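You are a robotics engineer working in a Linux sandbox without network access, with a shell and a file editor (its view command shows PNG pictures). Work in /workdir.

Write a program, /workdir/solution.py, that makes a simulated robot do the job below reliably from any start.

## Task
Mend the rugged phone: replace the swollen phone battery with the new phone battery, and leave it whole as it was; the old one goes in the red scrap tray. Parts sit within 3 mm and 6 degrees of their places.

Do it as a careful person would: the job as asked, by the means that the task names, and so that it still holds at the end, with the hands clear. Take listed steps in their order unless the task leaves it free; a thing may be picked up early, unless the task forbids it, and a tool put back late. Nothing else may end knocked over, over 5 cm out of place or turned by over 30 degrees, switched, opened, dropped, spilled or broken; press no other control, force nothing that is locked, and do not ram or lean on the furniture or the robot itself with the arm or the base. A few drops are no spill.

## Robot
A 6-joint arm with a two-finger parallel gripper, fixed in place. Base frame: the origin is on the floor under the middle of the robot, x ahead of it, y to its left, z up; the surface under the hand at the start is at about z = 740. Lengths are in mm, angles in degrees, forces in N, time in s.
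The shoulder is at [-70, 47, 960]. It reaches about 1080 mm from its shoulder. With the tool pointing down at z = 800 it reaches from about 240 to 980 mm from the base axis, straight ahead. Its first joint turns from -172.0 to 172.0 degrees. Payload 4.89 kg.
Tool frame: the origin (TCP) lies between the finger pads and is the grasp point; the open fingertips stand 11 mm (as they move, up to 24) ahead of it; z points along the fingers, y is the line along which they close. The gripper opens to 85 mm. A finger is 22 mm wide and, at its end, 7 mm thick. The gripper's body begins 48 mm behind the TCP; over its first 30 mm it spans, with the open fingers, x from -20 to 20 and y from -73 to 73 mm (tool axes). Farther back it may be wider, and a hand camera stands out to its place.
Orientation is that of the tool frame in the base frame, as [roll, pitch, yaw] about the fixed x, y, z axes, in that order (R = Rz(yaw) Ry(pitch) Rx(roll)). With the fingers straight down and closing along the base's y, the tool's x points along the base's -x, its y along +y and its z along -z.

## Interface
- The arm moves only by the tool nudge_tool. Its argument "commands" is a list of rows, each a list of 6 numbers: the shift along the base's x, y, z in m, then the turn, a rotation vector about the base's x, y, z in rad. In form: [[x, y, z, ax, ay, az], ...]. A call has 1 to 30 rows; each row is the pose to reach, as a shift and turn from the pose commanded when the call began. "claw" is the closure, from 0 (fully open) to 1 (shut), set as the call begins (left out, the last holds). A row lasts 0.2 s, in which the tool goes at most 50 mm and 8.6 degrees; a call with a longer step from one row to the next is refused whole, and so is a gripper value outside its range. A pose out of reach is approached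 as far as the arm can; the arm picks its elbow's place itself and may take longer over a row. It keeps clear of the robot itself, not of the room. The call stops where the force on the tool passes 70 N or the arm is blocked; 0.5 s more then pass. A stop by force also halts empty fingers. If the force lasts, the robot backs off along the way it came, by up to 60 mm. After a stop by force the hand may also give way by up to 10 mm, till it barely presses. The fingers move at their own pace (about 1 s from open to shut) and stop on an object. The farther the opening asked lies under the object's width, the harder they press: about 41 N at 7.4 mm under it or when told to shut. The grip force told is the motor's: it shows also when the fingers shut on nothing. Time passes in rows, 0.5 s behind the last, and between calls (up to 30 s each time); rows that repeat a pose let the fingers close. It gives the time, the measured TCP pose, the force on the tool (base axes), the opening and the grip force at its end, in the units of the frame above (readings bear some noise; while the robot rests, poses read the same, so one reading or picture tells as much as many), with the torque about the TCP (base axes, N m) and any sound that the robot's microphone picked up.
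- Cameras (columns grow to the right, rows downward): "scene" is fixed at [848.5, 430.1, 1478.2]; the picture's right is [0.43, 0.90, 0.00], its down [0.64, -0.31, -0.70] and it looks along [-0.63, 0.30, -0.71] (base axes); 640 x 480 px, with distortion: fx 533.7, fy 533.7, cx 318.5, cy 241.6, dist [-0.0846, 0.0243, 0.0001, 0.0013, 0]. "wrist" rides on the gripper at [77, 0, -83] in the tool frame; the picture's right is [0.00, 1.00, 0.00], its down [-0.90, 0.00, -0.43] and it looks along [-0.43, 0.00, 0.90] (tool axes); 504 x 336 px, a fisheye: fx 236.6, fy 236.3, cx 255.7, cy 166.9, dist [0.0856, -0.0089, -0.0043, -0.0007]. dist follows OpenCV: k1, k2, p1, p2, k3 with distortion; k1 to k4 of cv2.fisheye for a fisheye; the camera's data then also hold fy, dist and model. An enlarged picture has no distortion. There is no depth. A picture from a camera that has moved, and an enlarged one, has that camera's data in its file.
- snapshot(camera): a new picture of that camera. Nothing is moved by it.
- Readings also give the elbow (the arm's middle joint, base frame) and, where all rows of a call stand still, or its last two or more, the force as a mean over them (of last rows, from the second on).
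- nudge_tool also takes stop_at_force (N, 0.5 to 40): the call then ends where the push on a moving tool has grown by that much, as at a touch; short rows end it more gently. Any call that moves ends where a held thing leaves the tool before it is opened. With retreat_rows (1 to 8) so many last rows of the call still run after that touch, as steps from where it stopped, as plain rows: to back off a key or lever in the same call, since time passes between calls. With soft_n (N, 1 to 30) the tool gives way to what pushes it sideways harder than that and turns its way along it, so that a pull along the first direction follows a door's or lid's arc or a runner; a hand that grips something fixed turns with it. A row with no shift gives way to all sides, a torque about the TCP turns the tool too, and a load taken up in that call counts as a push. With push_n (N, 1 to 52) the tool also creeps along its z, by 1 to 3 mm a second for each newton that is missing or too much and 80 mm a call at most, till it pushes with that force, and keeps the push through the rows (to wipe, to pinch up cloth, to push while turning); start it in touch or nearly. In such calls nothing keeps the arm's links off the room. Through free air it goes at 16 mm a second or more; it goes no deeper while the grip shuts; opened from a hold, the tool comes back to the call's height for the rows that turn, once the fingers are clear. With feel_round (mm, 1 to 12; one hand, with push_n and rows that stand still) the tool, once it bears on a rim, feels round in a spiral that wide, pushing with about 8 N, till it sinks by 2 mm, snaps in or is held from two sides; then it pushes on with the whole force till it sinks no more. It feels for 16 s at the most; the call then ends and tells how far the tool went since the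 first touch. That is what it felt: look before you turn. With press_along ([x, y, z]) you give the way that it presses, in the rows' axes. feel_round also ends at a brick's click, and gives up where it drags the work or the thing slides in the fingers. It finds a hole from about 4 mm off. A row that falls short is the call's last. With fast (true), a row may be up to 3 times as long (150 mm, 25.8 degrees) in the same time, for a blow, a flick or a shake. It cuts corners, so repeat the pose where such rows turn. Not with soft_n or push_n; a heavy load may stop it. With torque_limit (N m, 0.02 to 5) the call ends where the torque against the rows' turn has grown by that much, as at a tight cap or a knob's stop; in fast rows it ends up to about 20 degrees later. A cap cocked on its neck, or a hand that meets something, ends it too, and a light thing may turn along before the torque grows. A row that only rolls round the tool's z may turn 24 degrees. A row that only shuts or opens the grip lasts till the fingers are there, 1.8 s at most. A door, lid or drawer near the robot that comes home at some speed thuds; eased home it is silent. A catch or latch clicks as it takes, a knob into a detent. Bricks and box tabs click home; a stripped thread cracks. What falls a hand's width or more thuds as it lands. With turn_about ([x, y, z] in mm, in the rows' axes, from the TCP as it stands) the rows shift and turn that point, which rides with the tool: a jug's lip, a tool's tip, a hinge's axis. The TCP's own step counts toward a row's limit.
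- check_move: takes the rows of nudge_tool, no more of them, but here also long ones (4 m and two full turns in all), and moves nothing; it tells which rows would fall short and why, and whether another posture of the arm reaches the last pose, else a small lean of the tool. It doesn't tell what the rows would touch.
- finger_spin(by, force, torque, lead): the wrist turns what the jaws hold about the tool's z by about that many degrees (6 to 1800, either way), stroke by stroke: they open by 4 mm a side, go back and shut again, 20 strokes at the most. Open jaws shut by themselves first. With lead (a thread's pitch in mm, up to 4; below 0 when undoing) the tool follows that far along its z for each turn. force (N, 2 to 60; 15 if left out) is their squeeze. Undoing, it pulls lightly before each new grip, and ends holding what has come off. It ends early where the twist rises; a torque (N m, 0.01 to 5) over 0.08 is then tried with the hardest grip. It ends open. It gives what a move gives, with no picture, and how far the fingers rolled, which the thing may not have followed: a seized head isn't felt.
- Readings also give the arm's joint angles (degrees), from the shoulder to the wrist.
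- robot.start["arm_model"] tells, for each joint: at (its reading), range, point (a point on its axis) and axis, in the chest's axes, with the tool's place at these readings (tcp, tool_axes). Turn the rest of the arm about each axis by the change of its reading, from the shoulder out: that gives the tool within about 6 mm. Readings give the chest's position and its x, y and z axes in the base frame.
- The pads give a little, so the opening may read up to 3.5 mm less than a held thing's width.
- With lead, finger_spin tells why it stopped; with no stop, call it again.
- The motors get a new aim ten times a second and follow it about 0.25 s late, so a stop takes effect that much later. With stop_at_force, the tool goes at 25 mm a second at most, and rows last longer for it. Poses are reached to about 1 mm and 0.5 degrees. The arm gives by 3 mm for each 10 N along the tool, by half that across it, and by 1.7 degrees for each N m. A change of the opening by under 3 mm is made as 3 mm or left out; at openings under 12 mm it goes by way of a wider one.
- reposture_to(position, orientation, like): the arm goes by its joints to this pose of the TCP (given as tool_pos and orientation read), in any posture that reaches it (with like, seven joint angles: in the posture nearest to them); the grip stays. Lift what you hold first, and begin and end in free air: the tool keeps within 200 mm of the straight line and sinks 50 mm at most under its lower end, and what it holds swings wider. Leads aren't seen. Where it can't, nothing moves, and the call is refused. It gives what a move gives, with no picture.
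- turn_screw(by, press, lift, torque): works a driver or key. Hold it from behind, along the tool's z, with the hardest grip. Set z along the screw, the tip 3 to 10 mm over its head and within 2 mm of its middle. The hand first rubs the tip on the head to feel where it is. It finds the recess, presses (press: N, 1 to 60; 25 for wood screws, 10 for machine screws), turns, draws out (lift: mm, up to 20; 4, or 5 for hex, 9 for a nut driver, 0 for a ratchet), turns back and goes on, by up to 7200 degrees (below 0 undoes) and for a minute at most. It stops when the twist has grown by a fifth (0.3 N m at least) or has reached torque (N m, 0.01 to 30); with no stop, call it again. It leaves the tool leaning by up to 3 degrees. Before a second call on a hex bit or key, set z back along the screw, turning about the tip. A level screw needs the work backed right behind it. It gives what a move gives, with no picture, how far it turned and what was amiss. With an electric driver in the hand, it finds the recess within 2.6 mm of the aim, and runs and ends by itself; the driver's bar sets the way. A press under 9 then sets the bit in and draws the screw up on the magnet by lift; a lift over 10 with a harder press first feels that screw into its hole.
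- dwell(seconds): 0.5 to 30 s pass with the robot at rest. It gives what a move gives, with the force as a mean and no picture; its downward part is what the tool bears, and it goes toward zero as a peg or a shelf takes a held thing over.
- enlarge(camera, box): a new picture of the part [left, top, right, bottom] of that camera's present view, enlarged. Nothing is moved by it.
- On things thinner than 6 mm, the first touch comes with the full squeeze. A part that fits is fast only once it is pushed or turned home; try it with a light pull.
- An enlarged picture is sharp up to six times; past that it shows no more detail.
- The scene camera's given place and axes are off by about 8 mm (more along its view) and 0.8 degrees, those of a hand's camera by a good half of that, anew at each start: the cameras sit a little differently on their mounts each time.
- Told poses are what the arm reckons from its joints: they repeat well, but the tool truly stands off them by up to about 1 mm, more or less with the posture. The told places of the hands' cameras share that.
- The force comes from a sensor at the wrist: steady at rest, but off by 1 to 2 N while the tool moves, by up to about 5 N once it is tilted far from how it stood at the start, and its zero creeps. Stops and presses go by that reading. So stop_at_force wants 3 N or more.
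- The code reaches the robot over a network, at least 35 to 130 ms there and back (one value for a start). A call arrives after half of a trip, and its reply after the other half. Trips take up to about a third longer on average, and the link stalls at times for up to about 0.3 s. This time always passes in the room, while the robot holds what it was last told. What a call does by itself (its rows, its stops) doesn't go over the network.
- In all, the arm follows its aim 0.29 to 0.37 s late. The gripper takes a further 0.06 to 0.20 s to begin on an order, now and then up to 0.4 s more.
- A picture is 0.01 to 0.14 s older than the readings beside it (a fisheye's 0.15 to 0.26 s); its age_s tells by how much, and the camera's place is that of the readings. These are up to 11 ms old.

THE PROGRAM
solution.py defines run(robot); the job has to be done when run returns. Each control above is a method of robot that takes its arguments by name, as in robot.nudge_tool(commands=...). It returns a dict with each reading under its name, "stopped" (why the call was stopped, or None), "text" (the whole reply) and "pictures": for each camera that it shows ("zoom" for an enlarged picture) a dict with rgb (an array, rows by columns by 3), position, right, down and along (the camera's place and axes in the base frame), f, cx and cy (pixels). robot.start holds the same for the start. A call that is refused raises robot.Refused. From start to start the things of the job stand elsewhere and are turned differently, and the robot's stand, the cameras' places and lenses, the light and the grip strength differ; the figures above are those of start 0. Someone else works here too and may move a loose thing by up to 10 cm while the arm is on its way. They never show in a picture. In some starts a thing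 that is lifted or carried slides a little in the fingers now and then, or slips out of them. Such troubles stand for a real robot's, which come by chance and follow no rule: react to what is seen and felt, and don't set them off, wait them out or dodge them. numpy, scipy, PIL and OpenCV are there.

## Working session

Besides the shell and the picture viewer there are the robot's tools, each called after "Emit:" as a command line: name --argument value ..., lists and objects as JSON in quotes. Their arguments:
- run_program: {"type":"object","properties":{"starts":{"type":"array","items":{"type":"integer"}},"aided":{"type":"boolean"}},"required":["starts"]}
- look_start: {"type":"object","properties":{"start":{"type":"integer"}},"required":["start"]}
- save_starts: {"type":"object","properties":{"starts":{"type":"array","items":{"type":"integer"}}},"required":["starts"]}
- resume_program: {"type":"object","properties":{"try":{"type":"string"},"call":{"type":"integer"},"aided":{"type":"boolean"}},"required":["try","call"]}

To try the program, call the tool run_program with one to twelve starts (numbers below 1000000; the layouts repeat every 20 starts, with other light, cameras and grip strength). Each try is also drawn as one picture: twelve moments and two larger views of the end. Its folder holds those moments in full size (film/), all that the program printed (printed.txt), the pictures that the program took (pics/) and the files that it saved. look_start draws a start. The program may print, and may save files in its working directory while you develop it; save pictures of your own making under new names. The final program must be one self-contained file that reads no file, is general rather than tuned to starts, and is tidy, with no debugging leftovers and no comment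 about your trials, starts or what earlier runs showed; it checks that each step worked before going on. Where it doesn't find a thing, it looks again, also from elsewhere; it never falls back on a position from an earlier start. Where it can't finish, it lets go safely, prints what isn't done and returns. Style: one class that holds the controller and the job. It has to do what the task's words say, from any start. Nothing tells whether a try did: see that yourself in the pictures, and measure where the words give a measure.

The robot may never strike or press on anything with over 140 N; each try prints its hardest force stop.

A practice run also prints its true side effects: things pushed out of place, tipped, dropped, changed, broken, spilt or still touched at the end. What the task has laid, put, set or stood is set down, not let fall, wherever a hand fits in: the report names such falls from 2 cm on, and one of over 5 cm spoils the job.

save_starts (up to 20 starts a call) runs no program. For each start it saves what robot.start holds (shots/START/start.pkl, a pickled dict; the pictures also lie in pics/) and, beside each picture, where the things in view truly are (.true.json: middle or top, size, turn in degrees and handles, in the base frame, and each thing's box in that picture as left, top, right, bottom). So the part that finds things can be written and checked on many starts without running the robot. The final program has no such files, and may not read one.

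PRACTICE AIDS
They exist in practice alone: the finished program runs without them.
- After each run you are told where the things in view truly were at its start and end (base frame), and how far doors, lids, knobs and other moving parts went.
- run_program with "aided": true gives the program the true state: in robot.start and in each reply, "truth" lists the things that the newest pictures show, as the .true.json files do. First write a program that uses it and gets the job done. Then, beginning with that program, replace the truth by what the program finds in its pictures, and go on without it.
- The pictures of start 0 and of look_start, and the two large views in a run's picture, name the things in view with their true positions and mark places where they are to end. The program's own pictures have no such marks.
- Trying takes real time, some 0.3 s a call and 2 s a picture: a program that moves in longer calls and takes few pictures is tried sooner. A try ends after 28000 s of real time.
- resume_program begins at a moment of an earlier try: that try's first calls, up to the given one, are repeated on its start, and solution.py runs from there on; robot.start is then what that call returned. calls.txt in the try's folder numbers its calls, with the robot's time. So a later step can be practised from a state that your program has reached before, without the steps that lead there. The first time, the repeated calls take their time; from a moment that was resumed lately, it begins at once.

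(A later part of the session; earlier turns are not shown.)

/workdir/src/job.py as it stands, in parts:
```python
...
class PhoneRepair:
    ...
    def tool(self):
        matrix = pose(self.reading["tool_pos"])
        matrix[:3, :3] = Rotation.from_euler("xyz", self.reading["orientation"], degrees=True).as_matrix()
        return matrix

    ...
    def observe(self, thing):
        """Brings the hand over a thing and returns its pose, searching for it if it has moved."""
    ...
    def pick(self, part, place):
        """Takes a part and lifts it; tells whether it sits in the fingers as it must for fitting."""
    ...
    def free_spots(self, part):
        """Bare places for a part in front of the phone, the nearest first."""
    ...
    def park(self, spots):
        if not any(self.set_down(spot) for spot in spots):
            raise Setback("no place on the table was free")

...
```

```bash
cd /workdir; ls; ls runs; cat build.py; cat src/vision.py
```

```text
ba.py
build.py
dev.py
dl12.npy
e1.py
e2.py
e3.py
e4.py
e5.py
e6.py
lib.py
mont.py
pics
runs
rv.py
shots
solution.py
src
start0
t1.py
t2.py
tune.py
v
vt.py
002_start0
003_start12
004_start12
005_start12
006_start12
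007_start12
008_start12
009_start12
import sys
R=lambda n: open('/workdir/src/%s.py'%n).read()
s=R('vision').replace('#SHAPES\n',R('shapes'))+R('vision2')+R('job')
if len(sys.argv)>1:
    s+=R('debug')
    if len(sys.argv)>2: s=s.replace('def run(robot):\n    j =',R(sys.argv[2])+'\ndef run(robot):\n    j =').replace('#HOOK','hook(j)')
open('/workdir/solution.py','w').write(s)
from types import SimpleNamespace

import cv2
import numpy as np
from scipy.spatial.transform import Rotation

# ---------------------------------------------------------------------------------------------
# Poses are 4 x 4 matrices; lengths are in mm and angles in degrees.
# ---------------------------------------------------------------------------------------------


def pose(position=(0, 0, 0), turn=(0, 0, 0)):
    """The pose with this position and rotation vector."""
    matrix = np.eye(4)
    matrix[:3, :3] = Rotation.from_rotvec(turn, degrees=True).as_matrix()
    matrix[:3, 3] = position
    return matrix


def level(x=0.0, y=0.0, z=0.0, yaw=0.0):
    return pose((x, y, z), (0, 0, yaw))


def turn_of(matrix):
    return Rotation.from_matrix(matrix[:3, :3]).as_rotvec(degrees=True)


def yaw_of(matrix):
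    return np.degrees(np.arctan2(matrix[1, 0], matrix[0, 0]))


def tilt_of(matrix):
    return np.degrees(np.arccos(np.clip(matrix[2, 2], -1, 1)))


def between(first, second):
    """The second pose in the frame of the first."""
    return np.linalg.inv(first) @ second


def apply(matrix, points):
    return np.asarray(points, float) @ matrix[:3, :3].T + matrix[:3, 3]


def wrap(angle):
    return (angle + 180) % 360 - 180


# ---------------------------------------------------------------------------------------------
# Shapes. A shape is a table of edge points: place, outward normal, the colour in which the
# inside exceeds the outside (zero for any contrast), and the radius of a rounded silhouette.
# ---------------------------------------------------------------------------------------------

WARM = np.array([0.707, 0.0, -0.707])
GREEN = np.array([-0.707, 0.707, 0.0])
LIGHT = np.full(3, 0.577)
ANY = np.zeros(3)


def line(start, end, z, colour, gap, radius=0.0):
    """A straight edge whose inside is on the left."""
    start, end = np.array(start, float), np.array(end, float)
    length = np.linalg.norm(end - start)
    count = max(2, round(length / gap))
    dx, dy = (end - start) / length
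    return np.array([[*(start + (end - start) * (i + 0.5) / count), z, dy, -dx, 0, *colour, radius]
                     for i in range(count)])


def box(x0, x1, y0, y1, z, colour, gap, radius=0.0, corner=0.5, sides="SENW"):
    ends = {"S": ((x0 + corner, y0), (x1 - corner, y0)), "E": ((x1, y0 + corner), (x1, y1 - corner)),
            "N": ((x1 - corner, y1), (x0 + corner, y1)), "W": ((x0, y1 - corner), (x0, y0 + corner))}
    return np.vstack([line(*ends[side], z, colour, gap, radius) for side in sides])


def ring(x, y, r, z, colour, count, radius=0.0):
    angles = np.linspace(0, 2 * np.pi, count, endpoint=False)
    return np.array([[x + r * c, y + r * s, z, c, s, 0, *colour, radius]
                     for c, s in zip(np.cos(angles), np.sin(angles))])


#SHAPES

# ---------------------------------------------------------------------------------------------
# Vision. A view is an undistorted picture with the pose of its camera.
# ---------------------------------------------------------------------------------------------


def project(view, points):
    local = (points - view.camera[:3, 3]) @ view.camera[:3, :3]
    return view.f * local[..., :2] / np.maximum(local[..., 2:], 1.0) + view.centre


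def in_sight(view, points):
    """Which points lie inside the picture and aren't behind a finger."""
    pixels = project(view, points)
    seen = np.all((pixels > 2) & (pixels < np.array(view.rgb.shape[1::-1]) - 3), axis=-1)
    if view.tool is not None:
        to_tool = np.linalg.inv(view.tool)
        eye = apply(to_tool, view.camera[:3, 3])
        ray = apply(to_tool, points) - eye
        for face in (12.0, -12.0):
            share = (face - eye[0]) / np.minimum(ray[..., 0], -1e-6)
            y, z = np.abs(eye[1] + share * ray[..., 1]), eye[2] + share * ray[..., 2]
            finger = (y > view.opening / 2 + 0.8) & (y < view.opening / 2 + 12 + 1.3 * (view.tip - z))
            seen &= ~((share < 1) & (z < view.tip + 1) & (finger | (z < -45)))
    return seen


def sample(view, points, blur):
    """The colours at a 2-D array of points, smoothed over `blur` pixels."""
    pixels = project(view, points).astype(np.float32)
    image = cv2.GaussianBlur(view.rgb, (0, 0), max(blur, 0.4))
    return cv2.remap(image, pixels[..., 0], pixels[..., 1], cv2.INTER_LINEAR, borderMode=cv2.BORDER_REPLICATE)


def pixel_size(view, point):
    return float((point - view.camera[:3, 3]) @ view.camera[:3, 2]) / view.f


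def plan(view, frame, half, cell):
    """The picture as seen from straight above the frame's xy plane, and where it is valid."""
    x, y = np.meshgrid(np.arange(-half[0], half[0] + cell / 2, cell), np.arange(-half[1], half[1] + cell / 2, cell))
    points = apply(frame, np.dstack([x, y, np.zeros_like(x)]))
    return sample(view, points, 0.5 * cell / max(pixel_size(view, frame[:3, 3]), 0.01)), in_sight(view, points)


def edge_hits(view, edges, place, reach):
    """Looks across each visible edge of a shape for the strongest fitting step in colour."""
    eye = apply(np.linalg.inv(place), view.camera[:3, 3])
    points, normals, radius = edges[:, :3], edges[:, 3:6], edges[:, 9:]
    along = np.cross([0, 0, 1], normals)
    outward = np.cross(along, eye - points)
    outward /= np.linalg.norm(outward, axis=1, keepdims=True)
    points = points + radius * outward
    keep = in_sight(view, apply(place, points)) & ((radius[:, 0] == 0) | (outward[:, 2] > -0.05))
    if keep.sum() < 8:
        return None
    points, normals, along, colours = points[keep], normals[keep], along[keep], edges[keep, 6:9]
    size = pixel_size(view, apply(place, points.mean(0)))
    step = max(reach / 10, 0.5 * size)
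    count = max(4, round(reach / step))
    across = np.arange(-count - 3, count + 4) * step
    strip = points[:, None] + across[None, :, None] * normals[:, None]
    strip = np.concatenate([strip + shift * max(step, 1.5 * size) * along[:, None] for shift in (-1, 0, 1)])
    profile = sample(view, apply(place, strip), 0.8 * step / size).reshape(3, len(points), -1, 3).mean(0)
    drop = profile[:, :-4] - profile[:, 4:]
    strength = np.where(colours.any(1)[:, None], np.einsum("nsc,nc->ns", drop, colours), np.linalg.norm(drop, axis=2))
    offsets = across[3:-3]
    left, middle, right = strength[:, :-2], strength[:, 1:-1], strength[:, 2:]
    peaks = middle * (middle >= left) * (middle >= right)
    best = (np.sqrt(np.maximum(peaks, 0)) * (1 - 0.4 * (offsets / offsets[-1]) ** 2)).argmax(1)
    left, middle, right, peaks = (a[np.arange(len(points)), best] for a in (left, middle, right, peaks))
    offset = offsets[best] + step * np.clip(0.5 * (left - right) / np.minimum(left - 2 * middle + right, -1e-6), -1, 1)
    here = project(view, apply(place, points))
    tangent = project(view, apply(place, points + along)) - here
    normal = tangent[:, ::-1] * [1, -1] / np.linalg.norm(tangent, axis=1, keepdims=True)
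    return SimpleNamespace(points=points, pixels=project(view, apply(place, points + offset[:, None] * normals)),
                           normal=normal, size=size, weight=np.clip((peaks - 5) / 12, 0, 1), index=np.flatnonzero(keep))


def misses(view, hits, place):
    """How far, in mm, the shape's edges lie from the steps that were found."""
    return ((project(view, apply(place, hits.points)) - hits.pixels) * hits.normal).sum(1) * hits.size


def robust_fit(errors, weight, start, spread, scale):
    """Gauss-Newton with Cauchy weights; `spread` tells how far each parameter may be from zero."""
    values, pull = np.array(start, float), np.diag(np.asarray(spread, float) ** -2)
    for _ in range(5):
        error = errors(values)
        slope = np.column_stack([(errors(values + 0.01 * axis) - error) / 0.01 for axis in np.eye(len(values))])
        trust = weight / (1 + (error / scale) ** 2) ** 2 / (3 * scale) ** 2
        values -= np.linalg.solve(slope.T @ (slope * trust[:, None]) + pull, slope.T @ (trust * error) + pull @ values)
    return values


def fit(view, edges, guess, spread, reach=3.0):
    """Fits a shape near `guess`. The score is the share of its visible edges that the picture confirms."""
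    values = np.zeros(6)
    finest = max(0.45, 2.5 * pixel_size(view, guess[:3, 3]))
    for span in np.geomspace(max(reach, finest), finest, 5):
        hits = edge_hits(view, edges, guess @ pose(values[:3], values[3:]), span)
        if hits is None:
            return SimpleNamespace(place=guess, score=0.0, hits=None)
        values = robust_fit(lambda v: misses(view, hits, guess @ pose(v[:3], v[3:])), hits.weight, values, spread,
                            0.45 * span)
    place = guess @ pose(values[:3], values[3:])
    good = hits.weight * (np.abs(misses(view, hits, place)) < 0.5 * finest)
    return SimpleNamespace(place=place, score=good.sum() / max(len(good), 0.5 * len(edges)), hits=hits)


def candidates(view, edges, frame, half, cell, count=5):
    """The level poses, at the frame's height and within `half` of it, at which a shape's edges show best."""
    top = np.median(edges[:, 2])
    edges = edges[::max(1, len(edges) // 70)]
    points = edges[:, :2] + edges[:, 3:5] * edges[:, 9:]
    extent = np.linalg.norm(points, axis=1).max()
    margin, width = int(extent / cell) + 2, 2 * int(half / cell) + 1
    image, valid = plan(view, frame @ level(z=top), [(width // 2 + margin) * cell] * 2, cell)
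    image = cv2.GaussianBlur(image, (0, 0), 0.9)
    valid = cv2.erode(valid.astype(np.float32), np.ones((3, 3)))
    gx, gy = (cv2.Sobel(image, cv2.CV_32F, *order) / 4 for order in ((1, 0), (0, 1)))
    answers = {}

    def answer(colour, sector):
        if (colour, sector) not in answers:
            c, s = np.float32(np.cos(sector * np.pi / 8)), np.float32(np.sin(sector * np.pi / 8))
            across, along = -(c * gx + s * gy), c * gy - s * gx
            across, along = (g @ np.float32(colour) if any(colour) else np.linalg.norm(g, axis=2) for g in (across, along))
            contrast = np.maximum(across - 1.5 * np.abs(along), 0)
            answers[colour, sector] = cv2.dilate(valid * contrast / (contrast + 8), np.ones((2, 2)))
        return answers[colour, sector]

    best, best_yaw = np.zeros((width, width), np.float32), np.zeros((width, width))
    headings = np.degrees(np.arctan2(edges[:, 4], edges[:, 3]))
    for yaw in np.arange(0, 360, min(10, np.degrees(2 * cell / extent))):
        shifts = np.round(points @ level(yaw=yaw)[:2, :2].T / cell).astype(int) + margin
        total = np.zeros_like(best)
        for (dx, dy), heading, colour in zip(shifts, headings, edges[:, 6:9]):
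            total += answer(tuple(colour), round((heading + yaw) / 22.5) % 16)[dy:dy + width, dx:dx + width]
        best_yaw[total > best] = yaw
        best = np.maximum(best, total)
    found = []
    for _ in range(count):
        row, column = np.unravel_index(best.argmax(), best.shape)
        if best[row, column] < 0.15 * len(edges):
            break
        found.append(frame @ level((column - width // 2) * cell, (row - width // 2) * cell, 0, best_yaw[row, column]))
        cv2.circle(best, (int(column), int(row)), int(0.4 * extent / cell) + 1, 0, -1)
    return found
```

```bash
cd /workdir; cat src/shapes.py src/vision2.py src/debug.py
```

```text
def battery_edges(stripe):
    return np.vstack([box(-33, 33, 8, 20, 9.1, stripe, 2.5),
                      box(-33, 33, -20, 8.5, 9.1, LIGHT, 2.5, sides="SE"),
                      box(-36, -33.1, -11, 11, 9.3, WARM, 1.5, sides="SEN")])


def describe(name, edges, outline, height, seat=0.0, grip=None, snaps=False, lettering=None):
    """A thing whose origin is on its underside. `outline` is its x0, x1 and half width; `seat` its x in
    the phone; `grip` the x at which it is taken, the fingertips' height and the width between the pads."""
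    return SimpleNamespace(name=name, edges=edges, outline=outline, height=height, seat=seat, grip=grip,
                           snaps=snaps, lettering=lettering)


BATT = [[(-7.1, -1.7), (-7.1, 1.7), (-5.2, 1.7), (-4.7, 0.9), (-5.3, 0), (-7.1, 0)],
        [(-5.3, 0), (-4.5, -0.9), (-5.1, -1.7), (-7.1, -1.7)],
        [(-3.2, -1.8), (-1.6, 1.8), (0, -1.8)], [(-2.6, -0.7), (-0.6, -0.7)],
        [(0.5, 1.7), (7.4, 1.7)], [(2, 1.7), (2, -1.8)], [(5.9, 1.7), (5.9, -1.8)]]

COVER = describe("back cover",
                 np.vstack([box(-74.6, 74.6, -32.6, 32.6, 12.55, WARM, 5, radius=3.4, corner=4),
                            box(-72, -52.1, -2.9, 32.9, 16, -WARM, 2.5),
                            ring(0, 0, 15.95, 25.6, -WARM, 36, radius=1.4)]),
                 (-78, 78, 36), 27, seat=0, grip=(0, 17, 35), snaps=True)
SHIELD = describe("connector shield", box(-12.8, 12.8, -28.3, 28.3, 12, ANY, 1.5),
                  (-13, 13, 28.5), 12, seat=-20.3, grip=(-2, 5.5, 56.7), snaps=True, lettering=BATT)
PLUG = describe("battery connector",
                np.vstack([box(-4.5, 4.5, -7, 7, 10, -WARM, 0.8), box(6.5, 21, -7, 7, 10, WARM, 0.8, sides="SEN")]),
                (-6, 21, 9), 10, seat=-26, grip=(-0.5, 4.7, 18), snaps=True)
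OLD_BATTERY = describe("swollen battery", battery_edges(-GREEN), (-36, 36, 23), 9, seat=23.7, grip=(0, 2, 46))
NEW_BATTERY = describe("new battery", battery_edges(GREEN), (-36, 36, 23), 9, seat=23.7, grip=(0, 2, 46))
TRAY = describe("scrap tray", box(-68.5, 68.5, -50.5, 50.5, 20.5, -GREEN, 4, radius=1.5, corner=12), (-70, 70, 52), 22)
JIG = describe("phone jig", None, (-116, 116, 52), 12)
BOARD_EDGES = box(-73, -17, -32.5, 32.5, 0.35, -WARM, 2)

TABLE_GUESS = 740.0
PHONE_FLOOR = 22.0      # of the phone's inside, over the table
TRAY_FLOOR = 4.0
CARRY_HEIGHT = 41.0     # of a carried part's underside, over the table
FINGERS_DOWN = pose(turn=(0, 180, 0))


def fingertip(opening):
    """How far the fingertips stand ahead of the TCP."""
    return float(np.interp(opening, [20, 28, 36.3, 46.5, 60.9, 70.5, 85.2], [24, 23.6, 23, 21.7, 18.7, 16.1, 11]))


def middle(thing):
    return np.array([(thing.outline[0] + thing.outline[1]) / 2, 0, thing.height])


def extent(thing):
    return float(np.hypot((thing.outline[1] - thing.outline[0]) / 2, thing.outline[2]))


def gap_to(thing, place, points):
    """How far points are from a thing's outline as seen from above; negative inside it."""
    local = apply(np.linalg.inv(place), points)
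    x0, x1, half = thing.outline
    return np.max([x0 - local[..., 0], local[..., 0] - x1, np.abs(local[..., 1]) - half], axis=0)



def lettering_match(view, thing, place):
    """How well the lettering on a thing's top agrees with the picture."""
    cell, half = 0.15, (10.5, 4.5)
    grey = plan(view, place @ level(z=thing.height), half, cell)[0].mean(2)
    ink = np.zeros_like(grey)
    cv2.polylines(ink, [np.int32(np.round((np.array(s) + half) / cell)) for s in thing.lettering], False, -1.0, 4)
    grey, ink = (cv2.GaussianBlur(a, (0, 0), 1.5) - cv2.GaussianBlur(a, (0, 0), 7) for a in (grey, ink))
    return float(cv2.matchTemplate(grey, ink[6:-6, 6:-6], cv2.TM_CCOEFF_NORMED).max())


def identify(view, thing, guess, spread, reach=3.0):
    """Fits a thing near `guess`; lettering tells it from look-alikes and shows which way round it lies."""
    found = fit(view, thing.edges, guess, spread, reach)
    if thing.lettering and found.score > 0:
        ways = [found.place, found.place @ level(yaw=180)]
        matches = [lettering_match(view, thing, way) for way in ways]
        found.place = ways[int(np.argmax(matches))]
        found.score *= min(1.0, max(matches) / 0.5)
    return found


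def bare_table(view, frame, half, cell):
    """Which cells around the frame show nothing but the table top."""
    image, valid = plan(view, frame, half, cell)
    image = np.log(cv2.GaussianBlur(image, (0, 0), 0.8) + 10)
    light = image.mean(2)
    tint = image - light[..., None]
    off_colour = np.linalg.norm(tint - np.median(tint[valid], axis=0), axis=2) > 0.11
    off_light = np.abs(light - np.median(light[valid])) > 0.55
    uneven = cv2.morphologyEx(light, cv2.MORPH_GRADIENT, np.ones((3, 3))) > 0.1
    return valid & ~(off_colour | off_light | uneven)


# ===== development logging =====
import pickle, time, traceback
_LOG = []
def _p6(T): return np.round(np.r_[T[:3,3],Rotation.from_matrix(T[:3,:3]).as_euler('xyz',degrees=True)],2).tolist()
_S = {}
def _name(edges):
    for t in LOOSE+[TRAY]:
        if t.edges is edges: return t.name
    return 'board'
_fit = fit
def fit(view, edges, guess, spread, reach=3.0):
    r = _fit(view, edges, guess, spread, reach)
    j = _S['job']; rel = between(j.phone, r.place) if j.phone is not None else r.place
    print('      fit', _name(edges), 'pic', view.n, spread[2], 'score %.2f' % r.score, _p6(rel))
    _LOG.append(dict(n=view.n, name=_name(edges), guess=guess, spread=spread, reach=reach, place=r.place, score=r.score, phone=j.phone, table=j.table, holding=j.holding.name if j.holding else None, camera=view.camera.copy(), mount=j.mount))
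    return r
_lm = lettering_match
def lettering_match(*a):
    r = _lm(*a); print('      lettering %.2f' % r); return r
_VIEWS = {}
_look = PhoneRepair.look
def look(self, *a, **k):
    v = _look(self, *a, **k); v.n = len(_VIEWS); _S['calls'] += 1
    _VIEWS[v.n] = {**vars(v), 'rgb': cv2.imencode('.png', v.rgb.astype(np.uint8))[1]}
    return v
PhoneRepair.look = look
_nudge = PhoneRepair.nudge
def nudge(self, poses, **o):
    try: return _nudge(self, poses, **o)
    finally:
        r = self.reading; _S['calls'] += 1
        rel = between(self.phone, self.tool() @ FINGERS_DOWN) if self.phone is not None else self.tool() @ FINGERS_DOWN
        print('    #%d t%.0f' % (_S['calls'], r['t']), _p6(rel), 'err', np.round(self.tool()[:3,3]-self.aim[:3,3],1).tolist(), 'F', r['wrist_force'], 'op', r['opening'], r['grip_force'], 'j6', r['joint angles'][-1], (r['stopped'] or '')[:90], ' '.join(l for l in r['text'].splitlines() if l.startswith('heard')))
PhoneRepair.nudge = nudge
def _trace(name):
    f = getattr(PhoneRepair, name)
    def g(self, *a, **k):
        print('  >', name, *[x.name for x in a if hasattr(x, 'name')])
        r = f(self, *a, **k)
        if name == 'calibrate': print('  CALIB mount', _p6(self.mount), 'phone', _p6(self.phone))
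        if name == 'height_over_seat': print('  HEIGHT %.2f' % r, _p6(between(self.seat(a[0]), self.tool() @ self.in_hand)))
        if name == 'check_grip': print('  GRIP', a[0].name, r, _p6(FINGERS_DOWN @ self.in_hand))
        if name == 'free_spots': print('  SPOTS', [_p6(between(self.phone, s))[:2] for s in r])
        return r
    setattr(PhoneRepair, name, g)
for _n in ('calibrate','search','observe','pick','set_down','insert','check_grip','height_over_seat','free_spots','release'): _trace(_n)
def run(robot):
    j = _S['job'] = PhoneRepair(robot); _S['calls'] = 0
    #HOOK
    try: j.run()
    except Exception: print('CRASH', traceback.format_exc())
    pickle.dump((_VIEWS, _LOG), open('log.pkl', 'wb'))
```

```bash
cd /workdir; cat src/job.py
```

```text
# How far a fit may stray from its guess: x, y, z and the turns about them.
LYING = (5, 5, 0.15, 0.1, 0.1, 5)
ROUGHLY = (15, 15, 10, 1, 1, 8)
ANYHOW = (10, 10, 10, 10, 10, 10)
HELD = (3, 0.5, 0.2, 0.2, 0.3, 4)
SURE = 0.6


class Setback(Exception):
    """A step didn't work."""


class PhoneRepair:
    """Drives the arm and swaps the phone's battery."""

    def __init__(self, robot):
        self.robot = robot
        self.reading = robot.start
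        self.aim = self.tool()
        self.mount = np.eye(4)      # correction of the hand camera's told pose
        self.table = TABLE_GUESS
        self.phone = None           # middle of the phone's inside, x away from its camera end
        self.bench = None           # on the table under the phone, with the robot towards -y
        self.places = {}            # where each thing was last seen
        self.holding = None
        self.in_hand = None         # the held part's pose in the tool frame
        self.sounds = ""

    # ----- The arm -----

    def tool(self):
        matrix = pose(self.reading["tool_pos"])
        matrix[:3, :3] = Rotation.from_euler("xyz", self.reading["orientation"], degrees=True).as_matrix()
        return matrix

    def wrist_angle(self, target):
        """The last joint's angle at an upright pose, taken nearest to the middle of its range."""
        tool = self.tool()
        swing = np.degrees(np.arctan2(target[1, 3], target[0, 3]) - np.arctan2(tool[1, 3], tool[0, 3]))
        return wrap(self.reading["joint angles"][-1] + swing - yaw_of(target) + yaw_of(tool))

    def nudge(self, poses, **options):
        """Runs one call through these poses and tells whether it was stopped."""
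        rows = [[*((p[:3, 3] - self.aim[:3, 3]) / 1000), *np.radians(turn_of(p @ np.linalg.inv(self.aim)))]
                for p in poses]
        self.reading = self.robot.nudge_tool(commands=[[float(v) for v in row] for row in rows], **options)
        stopped = self.reading["stopped"] is not None
        self.aim = self.tool() if stopped else poses[-1]
        self.sounds += " ".join(line for line in self.reading["text"].splitlines() if line.startswith("heard"))
        if self.holding and self.reading["opening"] < self.held_width - 4:
            part, self.holding = self.holding, None
            self.places[part.name] = self.tool() @ self.in_hand
            raise Setback(f"the {part.name} slipped out of the fingers")
        return stopped

    def glide(self, target, step=40.0, rest=2, **options):
        """Moves in a straight line, turning the way that the wrist allows; tells whether it was stopped."""
        start = self.aim
        spin = wrap(yaw_of(target) - yaw_of(start))
        if abs(spin) > 20:
            spin += 360 * round((self.reading["joint angles"][-1] - self.wrist_angle(target) - spin) / 360)
        lean = turn_of(between(level(yaw=spin) @ start, target))
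        shift = target[:3, 3] - start[:3, 3]
        count = int(max(np.linalg.norm(shift) / step, (abs(spin) + np.linalg.norm(lean)) / 8)) + 1
        poses = []
        for share in np.arange(1, count + 1) / count:
            poses.append(level(yaw=share * spin) @ start @ pose(turn=share * lean))
            poses[-1][:3, 3] = start[:3, 3] + share * shift
        for first in range(0, count, 20):
            if self.nudge(poses[first:first + 20] + poses[-1:] * (rest if first + 20 >= count else 0), **options):
                return True
        return False

    def move(self, target, **options):
        if self.glide(target, **options):
            raise Setback(f"a move was stopped: {self.reading['stopped']}")

    def feel(self, target, step=1.5, force=3.0):
        """Creeps towards the target and tells whether something was touched."""
        return self.glide(target, step=step, rest=1, stop_at_force=force)

    def settle(self, target, tolerance=0.35):
        """Goes to a pose and trims off the sideways error that the joints' friction leaves."""
        self.move(target, step=10)
        for _ in range(3):
            error = (target[:3, 3] - self.tool()[:3, 3]) * [1, 1, 0]
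            if np.linalg.norm(error) < tolerance:
                break
            self.move(pose(0.7 * error) @ self.aim)

    def rise(self, z, step=25.0):
        if z > self.aim[2, 3] + 1:
            self.move(level(z=z - self.aim[2, 3]) @ self.aim, step=step, rest=0)

    def travel(self, target, **options):
        """Goes up, across and down, so that the hand and its load pass over everything on the table."""
        lowest = self.in_hand[2, 3] + CARRY_HEIGHT if self.holding else 24 + CARRY_HEIGHT + 15
        height = max(self.table + lowest, target[2, 3])
        self.rise(height)
        over = level(z=height - target[2, 3]) @ target
        if height > target[2, 3] + 1 or self.aim[2, 3] > height + 60:
            self.move(level(z=self.aim[2, 3] - height) @ over, step=25 if self.holding else 40, rest=0, **options)
        self.move(target, step=25 if self.holding else 40, **options)

    def fingers(self, opening, rows=4):
        self.nudge([self.aim] * rows, claw=closure(opening))

    # ----- The cameras -----

    def view_of(self, picture, on_hand):
        told = pose(picture["position"])
        told[:3, :3] = Rotation.from_matrix(np.column_stack([picture[k] for k in ("right", "down", "along")])).as_matrix()
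        opening = self.reading["opening"]
        return SimpleNamespace(rgb=np.asarray(picture["rgb"], np.float32), f=picture["f"],
                               centre=np.array([picture["cx"], picture["cy"]]), told=told,
                               camera=told @ self.mount if on_hand else told, tool=self.tool() if on_hand else None,
                               opening=opening, tip=fingertip(opening))

    def look(self, point, radius, camera="wrist"):
        """An enlarged picture of what lies within `radius` of a point."""
        lens, on_hand = self.robot.start["pictures"][camera], camera == "wrist"
        eye = self.view_of(lens, False).told
        if on_hand:
            eye = self.tool() @ between(self.first_tool, eye) @ self.mount
        ray = apply(np.linalg.inv(eye), point)
        angle = np.arctan2(np.hypot(*ray[:2]), ray[2])
        off_axis = angle * (1 + lens["dist"][0] * angle ** 2) if on_hand else np.tan(angle)
        centre = np.array([lens["cx"], lens["cy"]]) + lens["f"] * off_axis * ray[:2] / max(np.hypot(*ray[:2]), 1e-6)
        size = np.array(lens["rgb"].shape[1::-1])
        half = np.minimum(max(lens["f"] * np.arctan(radius / np.linalg.norm(ray)), 36), size / 2)
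        centre = np.clip(centre, half, size - half)
        corners = [int(round(v)) for v in (*(centre - half), *(centre + half))]
        return self.view_of(self.robot.enlarge(camera=camera, box=corners)["pictures"]["zoom"], on_hand)

    def look_at(self, thing, place, margin=8.0, camera="wrist"):
        return self.look(apply(place, middle(thing)), extent(thing) + margin, camera)

    def hover(self, place, height, ahead=0.0, **options):
        """Brings the hand, fingers down, `height` over the table above a place."""
        self.travel(level(*place[:2, 3], self.table + height, yaw_of(place)) @ level(x=ahead) @ FINGERS_DOWN, **options)

    def recognise(self, thing, view, centre, half, heights, camera="wrist"):
        """Searches a wide view for a thing and confirms it in an enlarged one."""
        for height in heights:
            frame = level(*centre[:2], self.table + height)
            cell = float(np.clip(extent(thing) / 28, 0.8, 3))
            rough = [fit(view, thing.edges, place, ROUGHLY, 2.5 * cell)
                     for place in candidates(view, thing.edges, frame, half, cell)]
            for guess in sorted((r for r in rough if r.score > 0.4), key=lambda r: -r.score)[:2]:
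                found = identify(self.look_at(thing, guess.place, 15, camera), thing, guess.place, ROUGHLY)
                if found.score > SURE:
                    return found.place
        return None

    def from_scene(self, thing, centre, half, height):
        return self.recognise(thing, self.look(np.r_[centre[:2], self.table], 1e4, "scene"), centre, half, [height], "scene")

    def search(self, thing):
        """Looks for a thing around its last place, and then all over the bench."""
        spots = [self.bench @ level(x, y) for x in (0, -190, 190) for y in (20, -170)]
        last = self.places.get(thing.name)
        if last is None:
            last = self.from_scene(thing, self.bench[:3, 3], 450, 0)
        if last is not None:
            x, y, _ = between(self.bench, last)[:3, 3]
            spots = [self.bench @ level(x, min(y, 90), 0, yaw) for yaw in (0, 90)] + spots
        for spot in spots + [spot @ level(yaw=90) for spot in spots[-6:]]:
            self.hover(spot, 230, ahead=20, claw=0.0)
            view = self.look(spot[:3, 3], 230)
            place = self.recognise(thing, view, spot[:3, 3], 170, (0, PHONE_FLOOR + 4, 13))
            if place is not None:
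                self.places[thing.name] = place
                return place
        raise Setback(f"the {thing.name} wasn't found")

    def measure(self, thing, guess):
        """The pose of a thing near `guess`, or None. One that lies flat gets its support's height."""
        view = self.look_at(thing, guess, 14)
        loose = identify(view, thing, guess, ANYHOW, 4)
        if loose.score < SURE:
            return None
        place = loose.place
        for support in (0, TRAY_FLOOR, PHONE_FLOOR):
            if abs(place[2, 3] - self.table - support) < 2.5 and tilt_of(place) < 5:
                flat = identify(view, thing, level(*place[:2, 3], self.table + support, yaw_of(place)), LYING, 2)
                if flat.score > 0.8 * loose.score:
                    place = level(*flat.place[:2, 3], self.table + support, yaw_of(flat.place))
                    break
        self.places[thing.name] = place
        return place

    # ----- Getting to know the phone -----

    def find_phone(self):
        """Finds the closed phone with the scene camera, else with the hand's, staying above the leaflet."""
        scene = self.robot.start["pictures"]["scene"]
        centre = scene["position"] + scene["along"] * (self.table - scene["position"][2]) / scene["along"][2]
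        self.rise(self.table + 320)
        bearing = np.degrees(np.arctan2(centre[1], centre[0]))
        for offset in (None, 0, -28, 28, -56, 56):
            if offset is not None:
                spot = level(yaw=bearing + offset) @ level(x=580)
                self.hover(spot, 320)
                view = self.look(np.r_[spot[:2, 3], self.table], 1e4)
                place = self.recognise(COVER, view, spot[:3, 3], 250, [PHONE_FLOOR])
                if place is not None:
                    return place
            hint = self.from_scene(COVER, centre, 550, PHONE_FLOOR)
            if hint is not None:
                self.hover(self.upright(hint), 320)
                found = fit(self.look_at(COVER, hint, 50), COVER.edges, hint, (30, 30, 10, 1, 1, 8), 25)
                found = fit(self.look_at(COVER, found.place, 15), COVER.edges, found.place, ROUGHLY)
                if found.score > SURE:
                    return found.place
        raise Setback("the phone wasn't found")

    def upright(self, place, limit=90):
        """The level frame at a place, turned round if the wrist would else be twisted past `limit`."""
        frame = level(*place[:3, 3], yaw_of(place))
        return frame if abs(self.wrist_angle(frame @ FINGERS_DOWN)) <= limit else frame @ level(yaw=180)

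    def calibrate(self, cover):
        """Feels the phone's height, then solves for its pose and the camera's mounting from several sides."""
        facing = 0 if np.linalg.inv(cover)[1, 3] < 0 else 180
        self.bench = level(*cover[:2, 3], self.table, yaw_of(cover) + facing)
        self.hover(self.bench, cover[2, 3] - self.table + COVER.height + 48, claw=closure(14))
        if not self.feel(level(z=-50) @ self.aim, step=2.5):
            raise Setback("the phone's cover wasn't felt")
        floor = self.tool()[2, 3] - fingertip(self.reading["opening"]) - COVER.height
        self.table = floor - PHONE_FLOOR
        sightings = []
        for yaw, height, ahead in ((0, 200, -30), (90, 130, 10), (180, 130, 10), (180, 200, 30), (0, 110, 10)):
            self.hover(self.bench @ level(yaw=yaw), height, ahead, claw=0.0)
            view = self.look_at(COVER, cover, 12)
            found = fit(view, COVER.edges, cover, (15, 15, 10, 2, 2, 8), 12)
            found = fit(view, COVER.edges, found.place, ANYHOW, 1.5)
            if found.score > SURE:
                sightings.append((view, found.hits))
        if len(sightings) < 4:
            raise Setback("the phone wasn't seen well enough")

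        def phone(values):
            return level(cover[0, 3] + values[6], cover[1, 3] + values[7], floor, yaw_of(cover) + values[8])

        def errors(values):
            for view, _ in sightings:
                view.camera = view.told @ pose(values[:3], values[3:6])
            return np.concatenate([misses(view, hits, phone(values)) for view, hits in sightings])

        values = np.zeros(9)
        for scale in (5, 1, 0.4):
            values = robust_fit(errors, np.concatenate([hits.weight for _, hits in sightings]), values,
                                (10, 10, 10, 1, 1, 1, 20, 20, 5), scale)
        if np.median(np.abs(errors(values))) > 0.4:
            raise Setback("the views of the phone don't agree")
        self.mount, self.phone = pose(values[:3], values[3:6]), phone(values)
        self.bench = self.phone @ level(z=-PHONE_FLOOR, yaw=facing)
        self.places[JIG.name] = self.bench
        for part in (COVER, SHIELD, PLUG, OLD_BATTERY):
            self.places[part.name] = self.seat(part)

    def seat(self, part):
        return self.phone @ level(x=part.seat)

    def is_seated(self, part, place):
        offset = between(self.seat(part), place)
        return np.linalg.norm(offset[:3, 3]) < 1.6 and np.linalg.norm(turn_of(offset)) < 2.5

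    # ----- Handling parts -----

    def observe(self, thing):
        """Brings the hand over a thing and returns its pose, searching for it if it has moved."""
        place = self.places.get(thing.name)
        for _ in range(3):
            if place is None:
                place = self.search(thing)
            height = place[2, 3] - self.table + thing.height + 30 + 0.6 * extent(thing)
            self.hover(self.upright(place, self.twist_limit(thing)), max(height, 75), ahead=10, claw=0.0)
            place = self.measure(thing, place)
            if place is not None:
                return place
        raise Setback(f"the {thing.name} can't be made out")

    @staticmethod
    def twist_limit(thing):
        return 140 if thing.snaps else 90

    def grasp_for(self, part, place):
        """The tool pose and width at which to take a part: by its sides, or by its ends if the sides are hemmed in."""
        x, tip, width = part.grip
        x0, x1, _ = part.outline
        options = []
        for frame, span in ((place @ level(x, 0, tip), width), (place @ level((x0 + x1) / 2, 0, tip, 90), x1 - x0)):
            pads = apply(frame, [(u, side * (span / 2 + v), 0) for u in (-11, 0, 11) for v in (0, 11) for side in (-1, 1)])
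            room = min([gap_to(other, self.places[other.name], pads).min() for other in LOOSE + [JIG, TRAY]
                        if other is not part and other.name in self.places and
                        self.places[other.name][2, 3] < place[2, 3] + 2 < self.places[other.name][2, 3] + other.height],
                       default=10)
            if abs(self.wrist_angle(frame @ FINGERS_DOWN)) > self.twist_limit(part):
                frame = frame @ level(yaw=180)
            options.append((room, frame @ level(z=fingertip(span)) @ FINGERS_DOWN, span))
        by_sides = part is COVER or place[2, 3] > self.table + 2 or options[0][0] > min(1, options[1][0])
        return options[0 if by_sides else 1][1:] + (by_sides,)

    def pick(self, part, place):
        """Takes a part and lifts it; tells whether it sits in the fingers as it must for fitting."""
        grasp, width, by_sides = self.grasp_for(part, place)
        above = grasp @ level(z=part.grip[1] - part.height - 6)
        self.travel(above, claw=closure(width + 9))
        self.settle(above, 0.6)
        self.feel(self.aim @ level(z=between(above, grasp)[2, 3]), step=3, force=4)
        short = between(self.tool(), grasp)[2, 3]
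        if short > part.height - part.grip[1] - 3:
            raise Setback(f"the fingers found no room beside the {part.name}")
        self.fingers(0, rows=5)
        if abs(self.reading["opening"] - width) > 3.5:
            self.fingers(width + 9)
            raise Setback(f"the fingers didn't close on the {part.name}")
        seen = between(self.tool(), place)
        self.in_hand = level(y=-seen[1, 3]) @ seen
        self.holding, self.held_width = part, width
        self.move(self.aim @ level(z=-10), step=2, rest=0)
        return by_sides and short < 1.5

    def release(self):
        part, self.holding = self.holding, None
        self.places[part.name] = self.tool() @ self.in_hand
        self.fingers(self.held_width + 8)
        self.move(level(z=part.height + 5) @ self.aim, step=6, rest=0)

    def tool_for(self, place):
        return place @ np.linalg.inv(self.in_hand)

    def set_down(self, place):
        """Lowers the held part till it stands at a place, and lets go; tells whether the place was free."""
        self.travel(self.tool_for(level(z=CARRY_HEIGHT + self.table - place[2, 3]) @ place))
        touched = self.feel(self.tool_for(level(z=10) @ place), step=5, force=4) or self.feel(self.tool_for(level(z=-8) @ place))
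        if touched and (self.tool() @ self.in_hand)[2, 3] > place[2, 3] + 7.5:
            return False
        self.release()
        return True

    def free_spots(self, part):
        """Bare places for a part in front of the phone, the nearest first."""
        x0, x1, half = part.outline
        need, cell, span = np.array([(x1 - x0) / 2 + 22, half + 30]), 2.0, (260, 160)
        spots = []
        for x in (0, -170, 170):
            frame = self.bench @ level(x, -170)
            self.hover(frame, 260, ahead=20, claw=0.0)
            free = bare_table(self.look(frame[:3, 3], 1e4), frame, span, cell)
            grid = np.dstack(np.meshgrid(*(np.arange(-s, s + 1, cell) for s in span), 0)).astype(float)
            points = apply(frame, grid)
            for other in LOOSE + [JIG, TRAY]:
                if other.name in self.places:
                    free &= gap_to(other, self.places[other.name], points) > 0
            free = cv2.erode(free.astype(np.uint8), np.ones(2 * (need[::-1] / cell).astype(int) + 1), borderValue=0) > 0
            for point in sorted(points[free], key=lambda p: np.linalg.norm(p - self.bench[:3, 3])):
                if all(np.linalg.norm(point - spot) > 60 for spot in spots):
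                    spots.append(point)
            if len(spots) >= 2:
                break
        if not spots:
            raise Setback(f"there is no room to put the {part.name} down")
        return [level(*spot, yaw_of(self.phone)) @ level(x=-(x0 + x1) / 2) for spot in spots[:4]]

    def park(self, spots):
        if not any(self.set_down(spot) for spot in spots):
            raise Setback("no place on the table was free")

    def check_grip(self, part):
        """Measures where the held part sits in the fingers; tells whether it has kept its height and lean."""
        expected = self.tool() @ self.in_hand
        view = self.look_at(part, expected, 6)
        found = fit(view, part.edges, expected, HELD, 3)
        loose = fit(view, part.edges, found.place, (10, 0.5, 10, 0.3, 10, 4), 4)
        if found.score < max(SURE, loose.score - 0.2):
            if loose.score > SURE:
                self.in_hand = between(self.tool(), loose.place)
            return False
        self.in_hand = between(self.tool(), found.place)
        return True

    def height_over_seat(self, part):
        return between(self.seat(part), self.tool() @ self.in_hand)[2, 3]

    def press(self, force):
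        """Pushes down till the force is reached or a catch snaps."""
        for _ in range(6):
            missing = force - self.reading["wrist_force"][2] + self.rest_force
            if missing < 2 or "snap" in self.sounds:
                break
            self.glide(level(z=-min(missing / 2.6, 4)) @ self.aim, step=1.5)

    def relax(self):
        self.move(level(z=self.tool()[2, 3] - 0.7 - self.aim[2, 3]) @ self.aim, step=5, rest=1)

    def insert(self, part):
        """Lowers the held part into its seat and presses it home; tells whether it went in."""
        seat = self.seat(part)
        self.travel(self.tool_for(level(z=10) @ seat))
        for dx, dy in ((0, 0), (0, 0), (1, 0), (-1, 0), (0, 1), (0, -1)):
            if not self.check_grip(part):
                return False
            self.settle(self.tool_for(seat @ level(dx, dy, 6)))
            self.sounds, self.rest_force = "", self.reading["wrist_force"][2]
            self.feel(level(z=-9) @ self.aim, step=1)
            self.press(8)
            if self.height_over_seat(part) < (2.0 if part.snaps else 1.2):
                if part.snaps:
                    self.press(36)
                if not part.snaps or "snap" in self.sounds:
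                    self.relax()
                    self.release()
                    return True
            self.move(self.tool_for(level(z=10) @ seat), step=4)
        return False

    # ----- The job -----

    def take_out(self, part):
        """Takes a part off the phone and stands it on the table."""
        spots = self.free_spots(part)
        place = self.observe(part)
        if place[2, 3] > self.table + 2.5:
            self.pick(part, place)
            self.park(spots)
            place = self.observe(part)
        if place[2, 3] > self.table + 2.5:
            raise Setback(f"the {part.name} doesn't lie on the table")

    def is_scrapped(self):
        place = self.observe(OLD_BATTERY)
        corners = apply(place, [(x, y, 0) for x in OLD_BATTERY.outline[:2] for y in (-23, 23)])
        return place[2, 3] < self.table + 15 and gap_to(TRAY, self.observe(TRAY), corners).max() < 0

    def scrap(self, part):
        """Lays the swollen battery in the tray."""
        if between(self.bench, self.places[part.name])[2, 3] < 15 and self.is_scrapped():
            return
        tray = self.upright(self.observe(TRAY))
        self.pick(part, self.observe(part))
        held = wrap(yaw_of(self.tool() @ self.in_hand) - yaw_of(tray))
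        if not self.set_down(level(*tray[:2, 3], self.table + TRAY_FLOOR, yaw_of(tray) + 180 * (abs(held) > 90))):
            raise Setback("something is in the way over the tray")
        if not self.is_scrapped():
            raise Setback("the swollen battery isn't in the tray")

    def put_in(self, part):
        """Fits a part into the phone."""
        self.spots = self.free_spots(part)
        if not self.pick(part, self.observe(part)) or not self.insert(part):
            raise Setback(f"the {part.name} has to be taken anew")
        if not self.is_seated(part, self.observe(part)):
            raise Setback(f"the {part.name} isn't in its seat")

    def let_go(self):
        """Stands whatever is held on the table and draws the hand back."""
        if self.holding:
            self.park(self.spots)
        self.rise(self.table + 110)

    def persist(self, step, part):
        for _ in range(6):
            try:
                self.let_go()
                return step(part)
            except Setback as setback:
                print(f"Trying again: {setback}.")
        raise Setback(f"gave up on the {part.name}")

    def run(self):
        steps = [("take off the back cover", self.take_out, COVER),
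                 ("take off the connector shield", self.take_out, SHIELD),
                 ("unplug the battery connector", self.take_out, PLUG),
                 ("put the swollen battery in the scrap tray", self.scrap, OLD_BATTERY),
                 ("put in the new battery", self.put_in, NEW_BATTERY),
                 ("plug in the battery connector", self.put_in, PLUG),
                 ("fit the connector shield", self.put_in, SHIELD),
                 ("fit the back cover", self.put_in, COVER)]
        self.first_tool = self.tool()
        try:
            self.calibrate(self.find_phone())
            while steps:
                self.persist(*steps[0][1:])
                print(f"Done: {steps.pop(0)[0]}.")
        except (Setback, self.robot.Refused) as trouble:
            print(f"Stopped: {trouble}. Not done: {'; '.join(step[0] for step in steps)}.")
        try:
            self.let_go()
        except (Setback, self.robot.Refused) as trouble:
            print(f"The hand isn't clear: {trouble}.")


def closure(opening):
    return float(np.clip(1 - opening / 85, 0, 1))


LOOSE = [COVER, SHIELD, PLUG, OLD_BATTERY, NEW_BATTERY]


def run(robot):
    PhoneRepair(robot).run()
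```

```bash
cd /workdir; python3 - <<'E'
s=open('src/job.py').read()
s=s.replace("""        self.sounds = ""

    # ----- The arm""","""        self.held_width = 0.0
        self.spots = []             # free places on the table for the part at hand
        self.sounds = ""
        self.rest_force = 0.0
        self.first_tool = self.tool()

    # ----- The arm""")
s=s.replace("""        self.first_tool = self.tool()
        try:""","""        try:""")
s=s.replace("""        spots = self.free_spots(part)
        place = self.observe(part)
        if place[2, 3] > self.table + 2.5:
            self.pick(part, place)
            self.park(spots)""","""        self.spots = self.free_spots(part)
        place = self.observe(part)
        if place[2, 3] > self.table + 2.5:
            self.pick(part, place)
            self.park(self.spots)""")
open('src/job.py','w').write(s)
E
python3 build.py d; python3 -c "import solution"
```

```text
(no output)
```

Emit:
run_program --starts '[12]'

```text
start 12: the program ran to its end; ended at 338 s after 223 calls; force stops 0; side effects: none; picture: runs/010_start12/film.png
truly, at the start (base frame, mm): new phone battery middle [349.0, 718.0, 744.0], turned -20.0 degrees; phone back cover middle [310.0, 595.0, 776.0], turned 0.0 degrees; red scrap tray top [535.0, 610.0, 744.0], turned 0.0 degrees
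truly, at the end (base frame, mm): new phone battery middle [353.0, 730.0, 744.0], turned -17.0 degrees; battery connector middle [435.0, 496.0, 745.0], turned 0.0 degrees; connector shield middle [191.0, 476.0, 746.0], turned 0.0 degrees; phone back cover middle [309.0, 464.0, 753.0], turned 0.0 degrees; swollen phone battery middle [534.0, 609.0, 748.0], turned 0.0 degrees; red scrap tray top [535.0, 610.0, 744.0], turned 0.0 degrees; leaflet middle [309.0, 869.0, 873.0], turned 1.0 degrees; scrap tray middle [535.0, 610.0, 751.0], turned 0.0 degrees; drone camera middle [735.0, 732.0, 752.0], turned 0.0 degrees; flight controller middle [735.0, 660.0, 744.0], turned 0.0 degrees; speed controller middle [735.0, 570.0, 744.0], turned 0.0 degrees
t305 [43.62, 143.26, 21.4, -2.6, 4.7, -20.17] err [-0.3, -0.3, 0.0] F [-0.7, -0.1, 0.1] op 55.2 0.1 j6 77.8  
    #206 t307 [43.02, 143.45, 8.4, -2.6, 4.7, -20.17] err [0.3, 0.1, -0.0] F [0.0, -0.5, 0.7] op 55.2 0.0 j6 77.8  
    #207 t310 [42.42, 142.84, 10.7, -2.7, 5.1, -20.17] err [-0.3, -0.5, 2.3] F [-0.7, 0.2, 5.7] op 0.0 28.0 j6 77.7  
    #208 t313 [42.43, 142.54, 10.7, -2.7, 5.1, -20.17] err [-0.3, -0.8, 2.3] F [0.1, -0.4, 0.3] op 54.9 0.2 j6 77.7  
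Trying again: the fingers didn't close on the new battery.
    #209 t314 [42.32, 143.34, 88.3, -2.7, 5.1, -20.17] err [-0.4, 0.0, 0.3] F [-0.9, -0.5, -0.1] op 55.2 0.0 j6 77.7  
  > free_spots new battery
    #210 t316 [42.22, 143.24, 237.9, -2.7, 5.1, -20.17] err [-0.5, -0.1, -0.1] F [-0.2, 0.4, 0.3] op 55.2 0.0 j6 77.7  
    #211 t319 [19.42, -170.08, 237.7, -0.2, -0.1, -0.17] err [-0.6, -0.1, -0.3] F [-0.3, 0.1, 0.4] op 85.2 0.1 j6 43.2  
  SPOTS [[-200.0, -62.0], [148.0, -164.0], [-200.0, -122.0], [14.0, -234.0]]
  > observe new battery
    #213 t322 [48.77, 139.62, 237.9, -0.5, 0.0, -19.87] err [-1.1, 0.1, -0.1] F [-0.4, 0.1, -0.1] op 85.2 0.0 j6 78.5  
    #214 t324 [49.76, 139.74, 53.2, -0.3, 0.1, -19.87] err [-0.1, 0.2, 0.2] F [-0.2, 0.1, 0.8] op 85.2 0.0 j6 78.4  
      fit new battery pic 45 10 score 0.73 [38.95, 139.13, -15.14, -2.63, 4.58, -19.95]
  > pick new battery
    #216 t325 [49.76, 139.84, 58.4, -0.3, 0.1, -19.87] err [-0.1, 0.3, 0.4] F [0.0, -0.2, 0.2] op 85.2 0.1 j6 78.4  
    #217 t326 [42.06, 139.74, 58.6, -2.8, 4.7, -20.47] err [-0.2, 0.0, 0.6] F [0.2, 0.0, 0.9] op 55.2 0.1 j6 78.0  
    #218 t328 [42.17, 139.14, 21.5, -2.8, 4.7, -20.47] err [-0.1, -0.6, 0.0] F [0.0, 0.6, 1.0] op 55.2 0.1 j6 78.0  
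    #219 t329 [42.17, 139.14, 21.6, -2.7, 4.7, -20.47] err [-0.1, -0.6, 0.1] F [0.2, 0.6, 1.0] op 55.2 0.1 j6 78.0  
    #220 t331 [41.17, 139.13, 8.7, -2.8, 4.7, -20.47] err [0.1, -0.4, 0.2] F [-0.9, -0.4, 0.7] op 55.2 0.1 j6 78.1  
    #221 t333 [41.06, 139.73, 10.8, -2.5, 4.6, -20.27] err [-0.0, 0.2, 2.3] F [-0.7, 2.2, 4.1] op 0.0 27.9 j6 77.9  
    #222 t336 [40.97, 139.52, 10.7, -2.6, 4.6, -20.27] err [-0.1, 0.0, 2.2] F [-0.3, 0.5, -0.1] op 55.2 0.0 j6 78.0  
Trying again: the fingers didn't close on the new battery.
Stopped: gave up on the new battery. Not done: put in the new battery; plug in the battery connector; fit the connector shield; fit the back cover.
    #223 t338 [40.87, 139.42, 88.1, -2.6, 4.6, -20.27] err [-0.2, -0.1, 0.1] F [-0.3, 0.1, -0.9] op 55.2 0.0 j6 78.0
```

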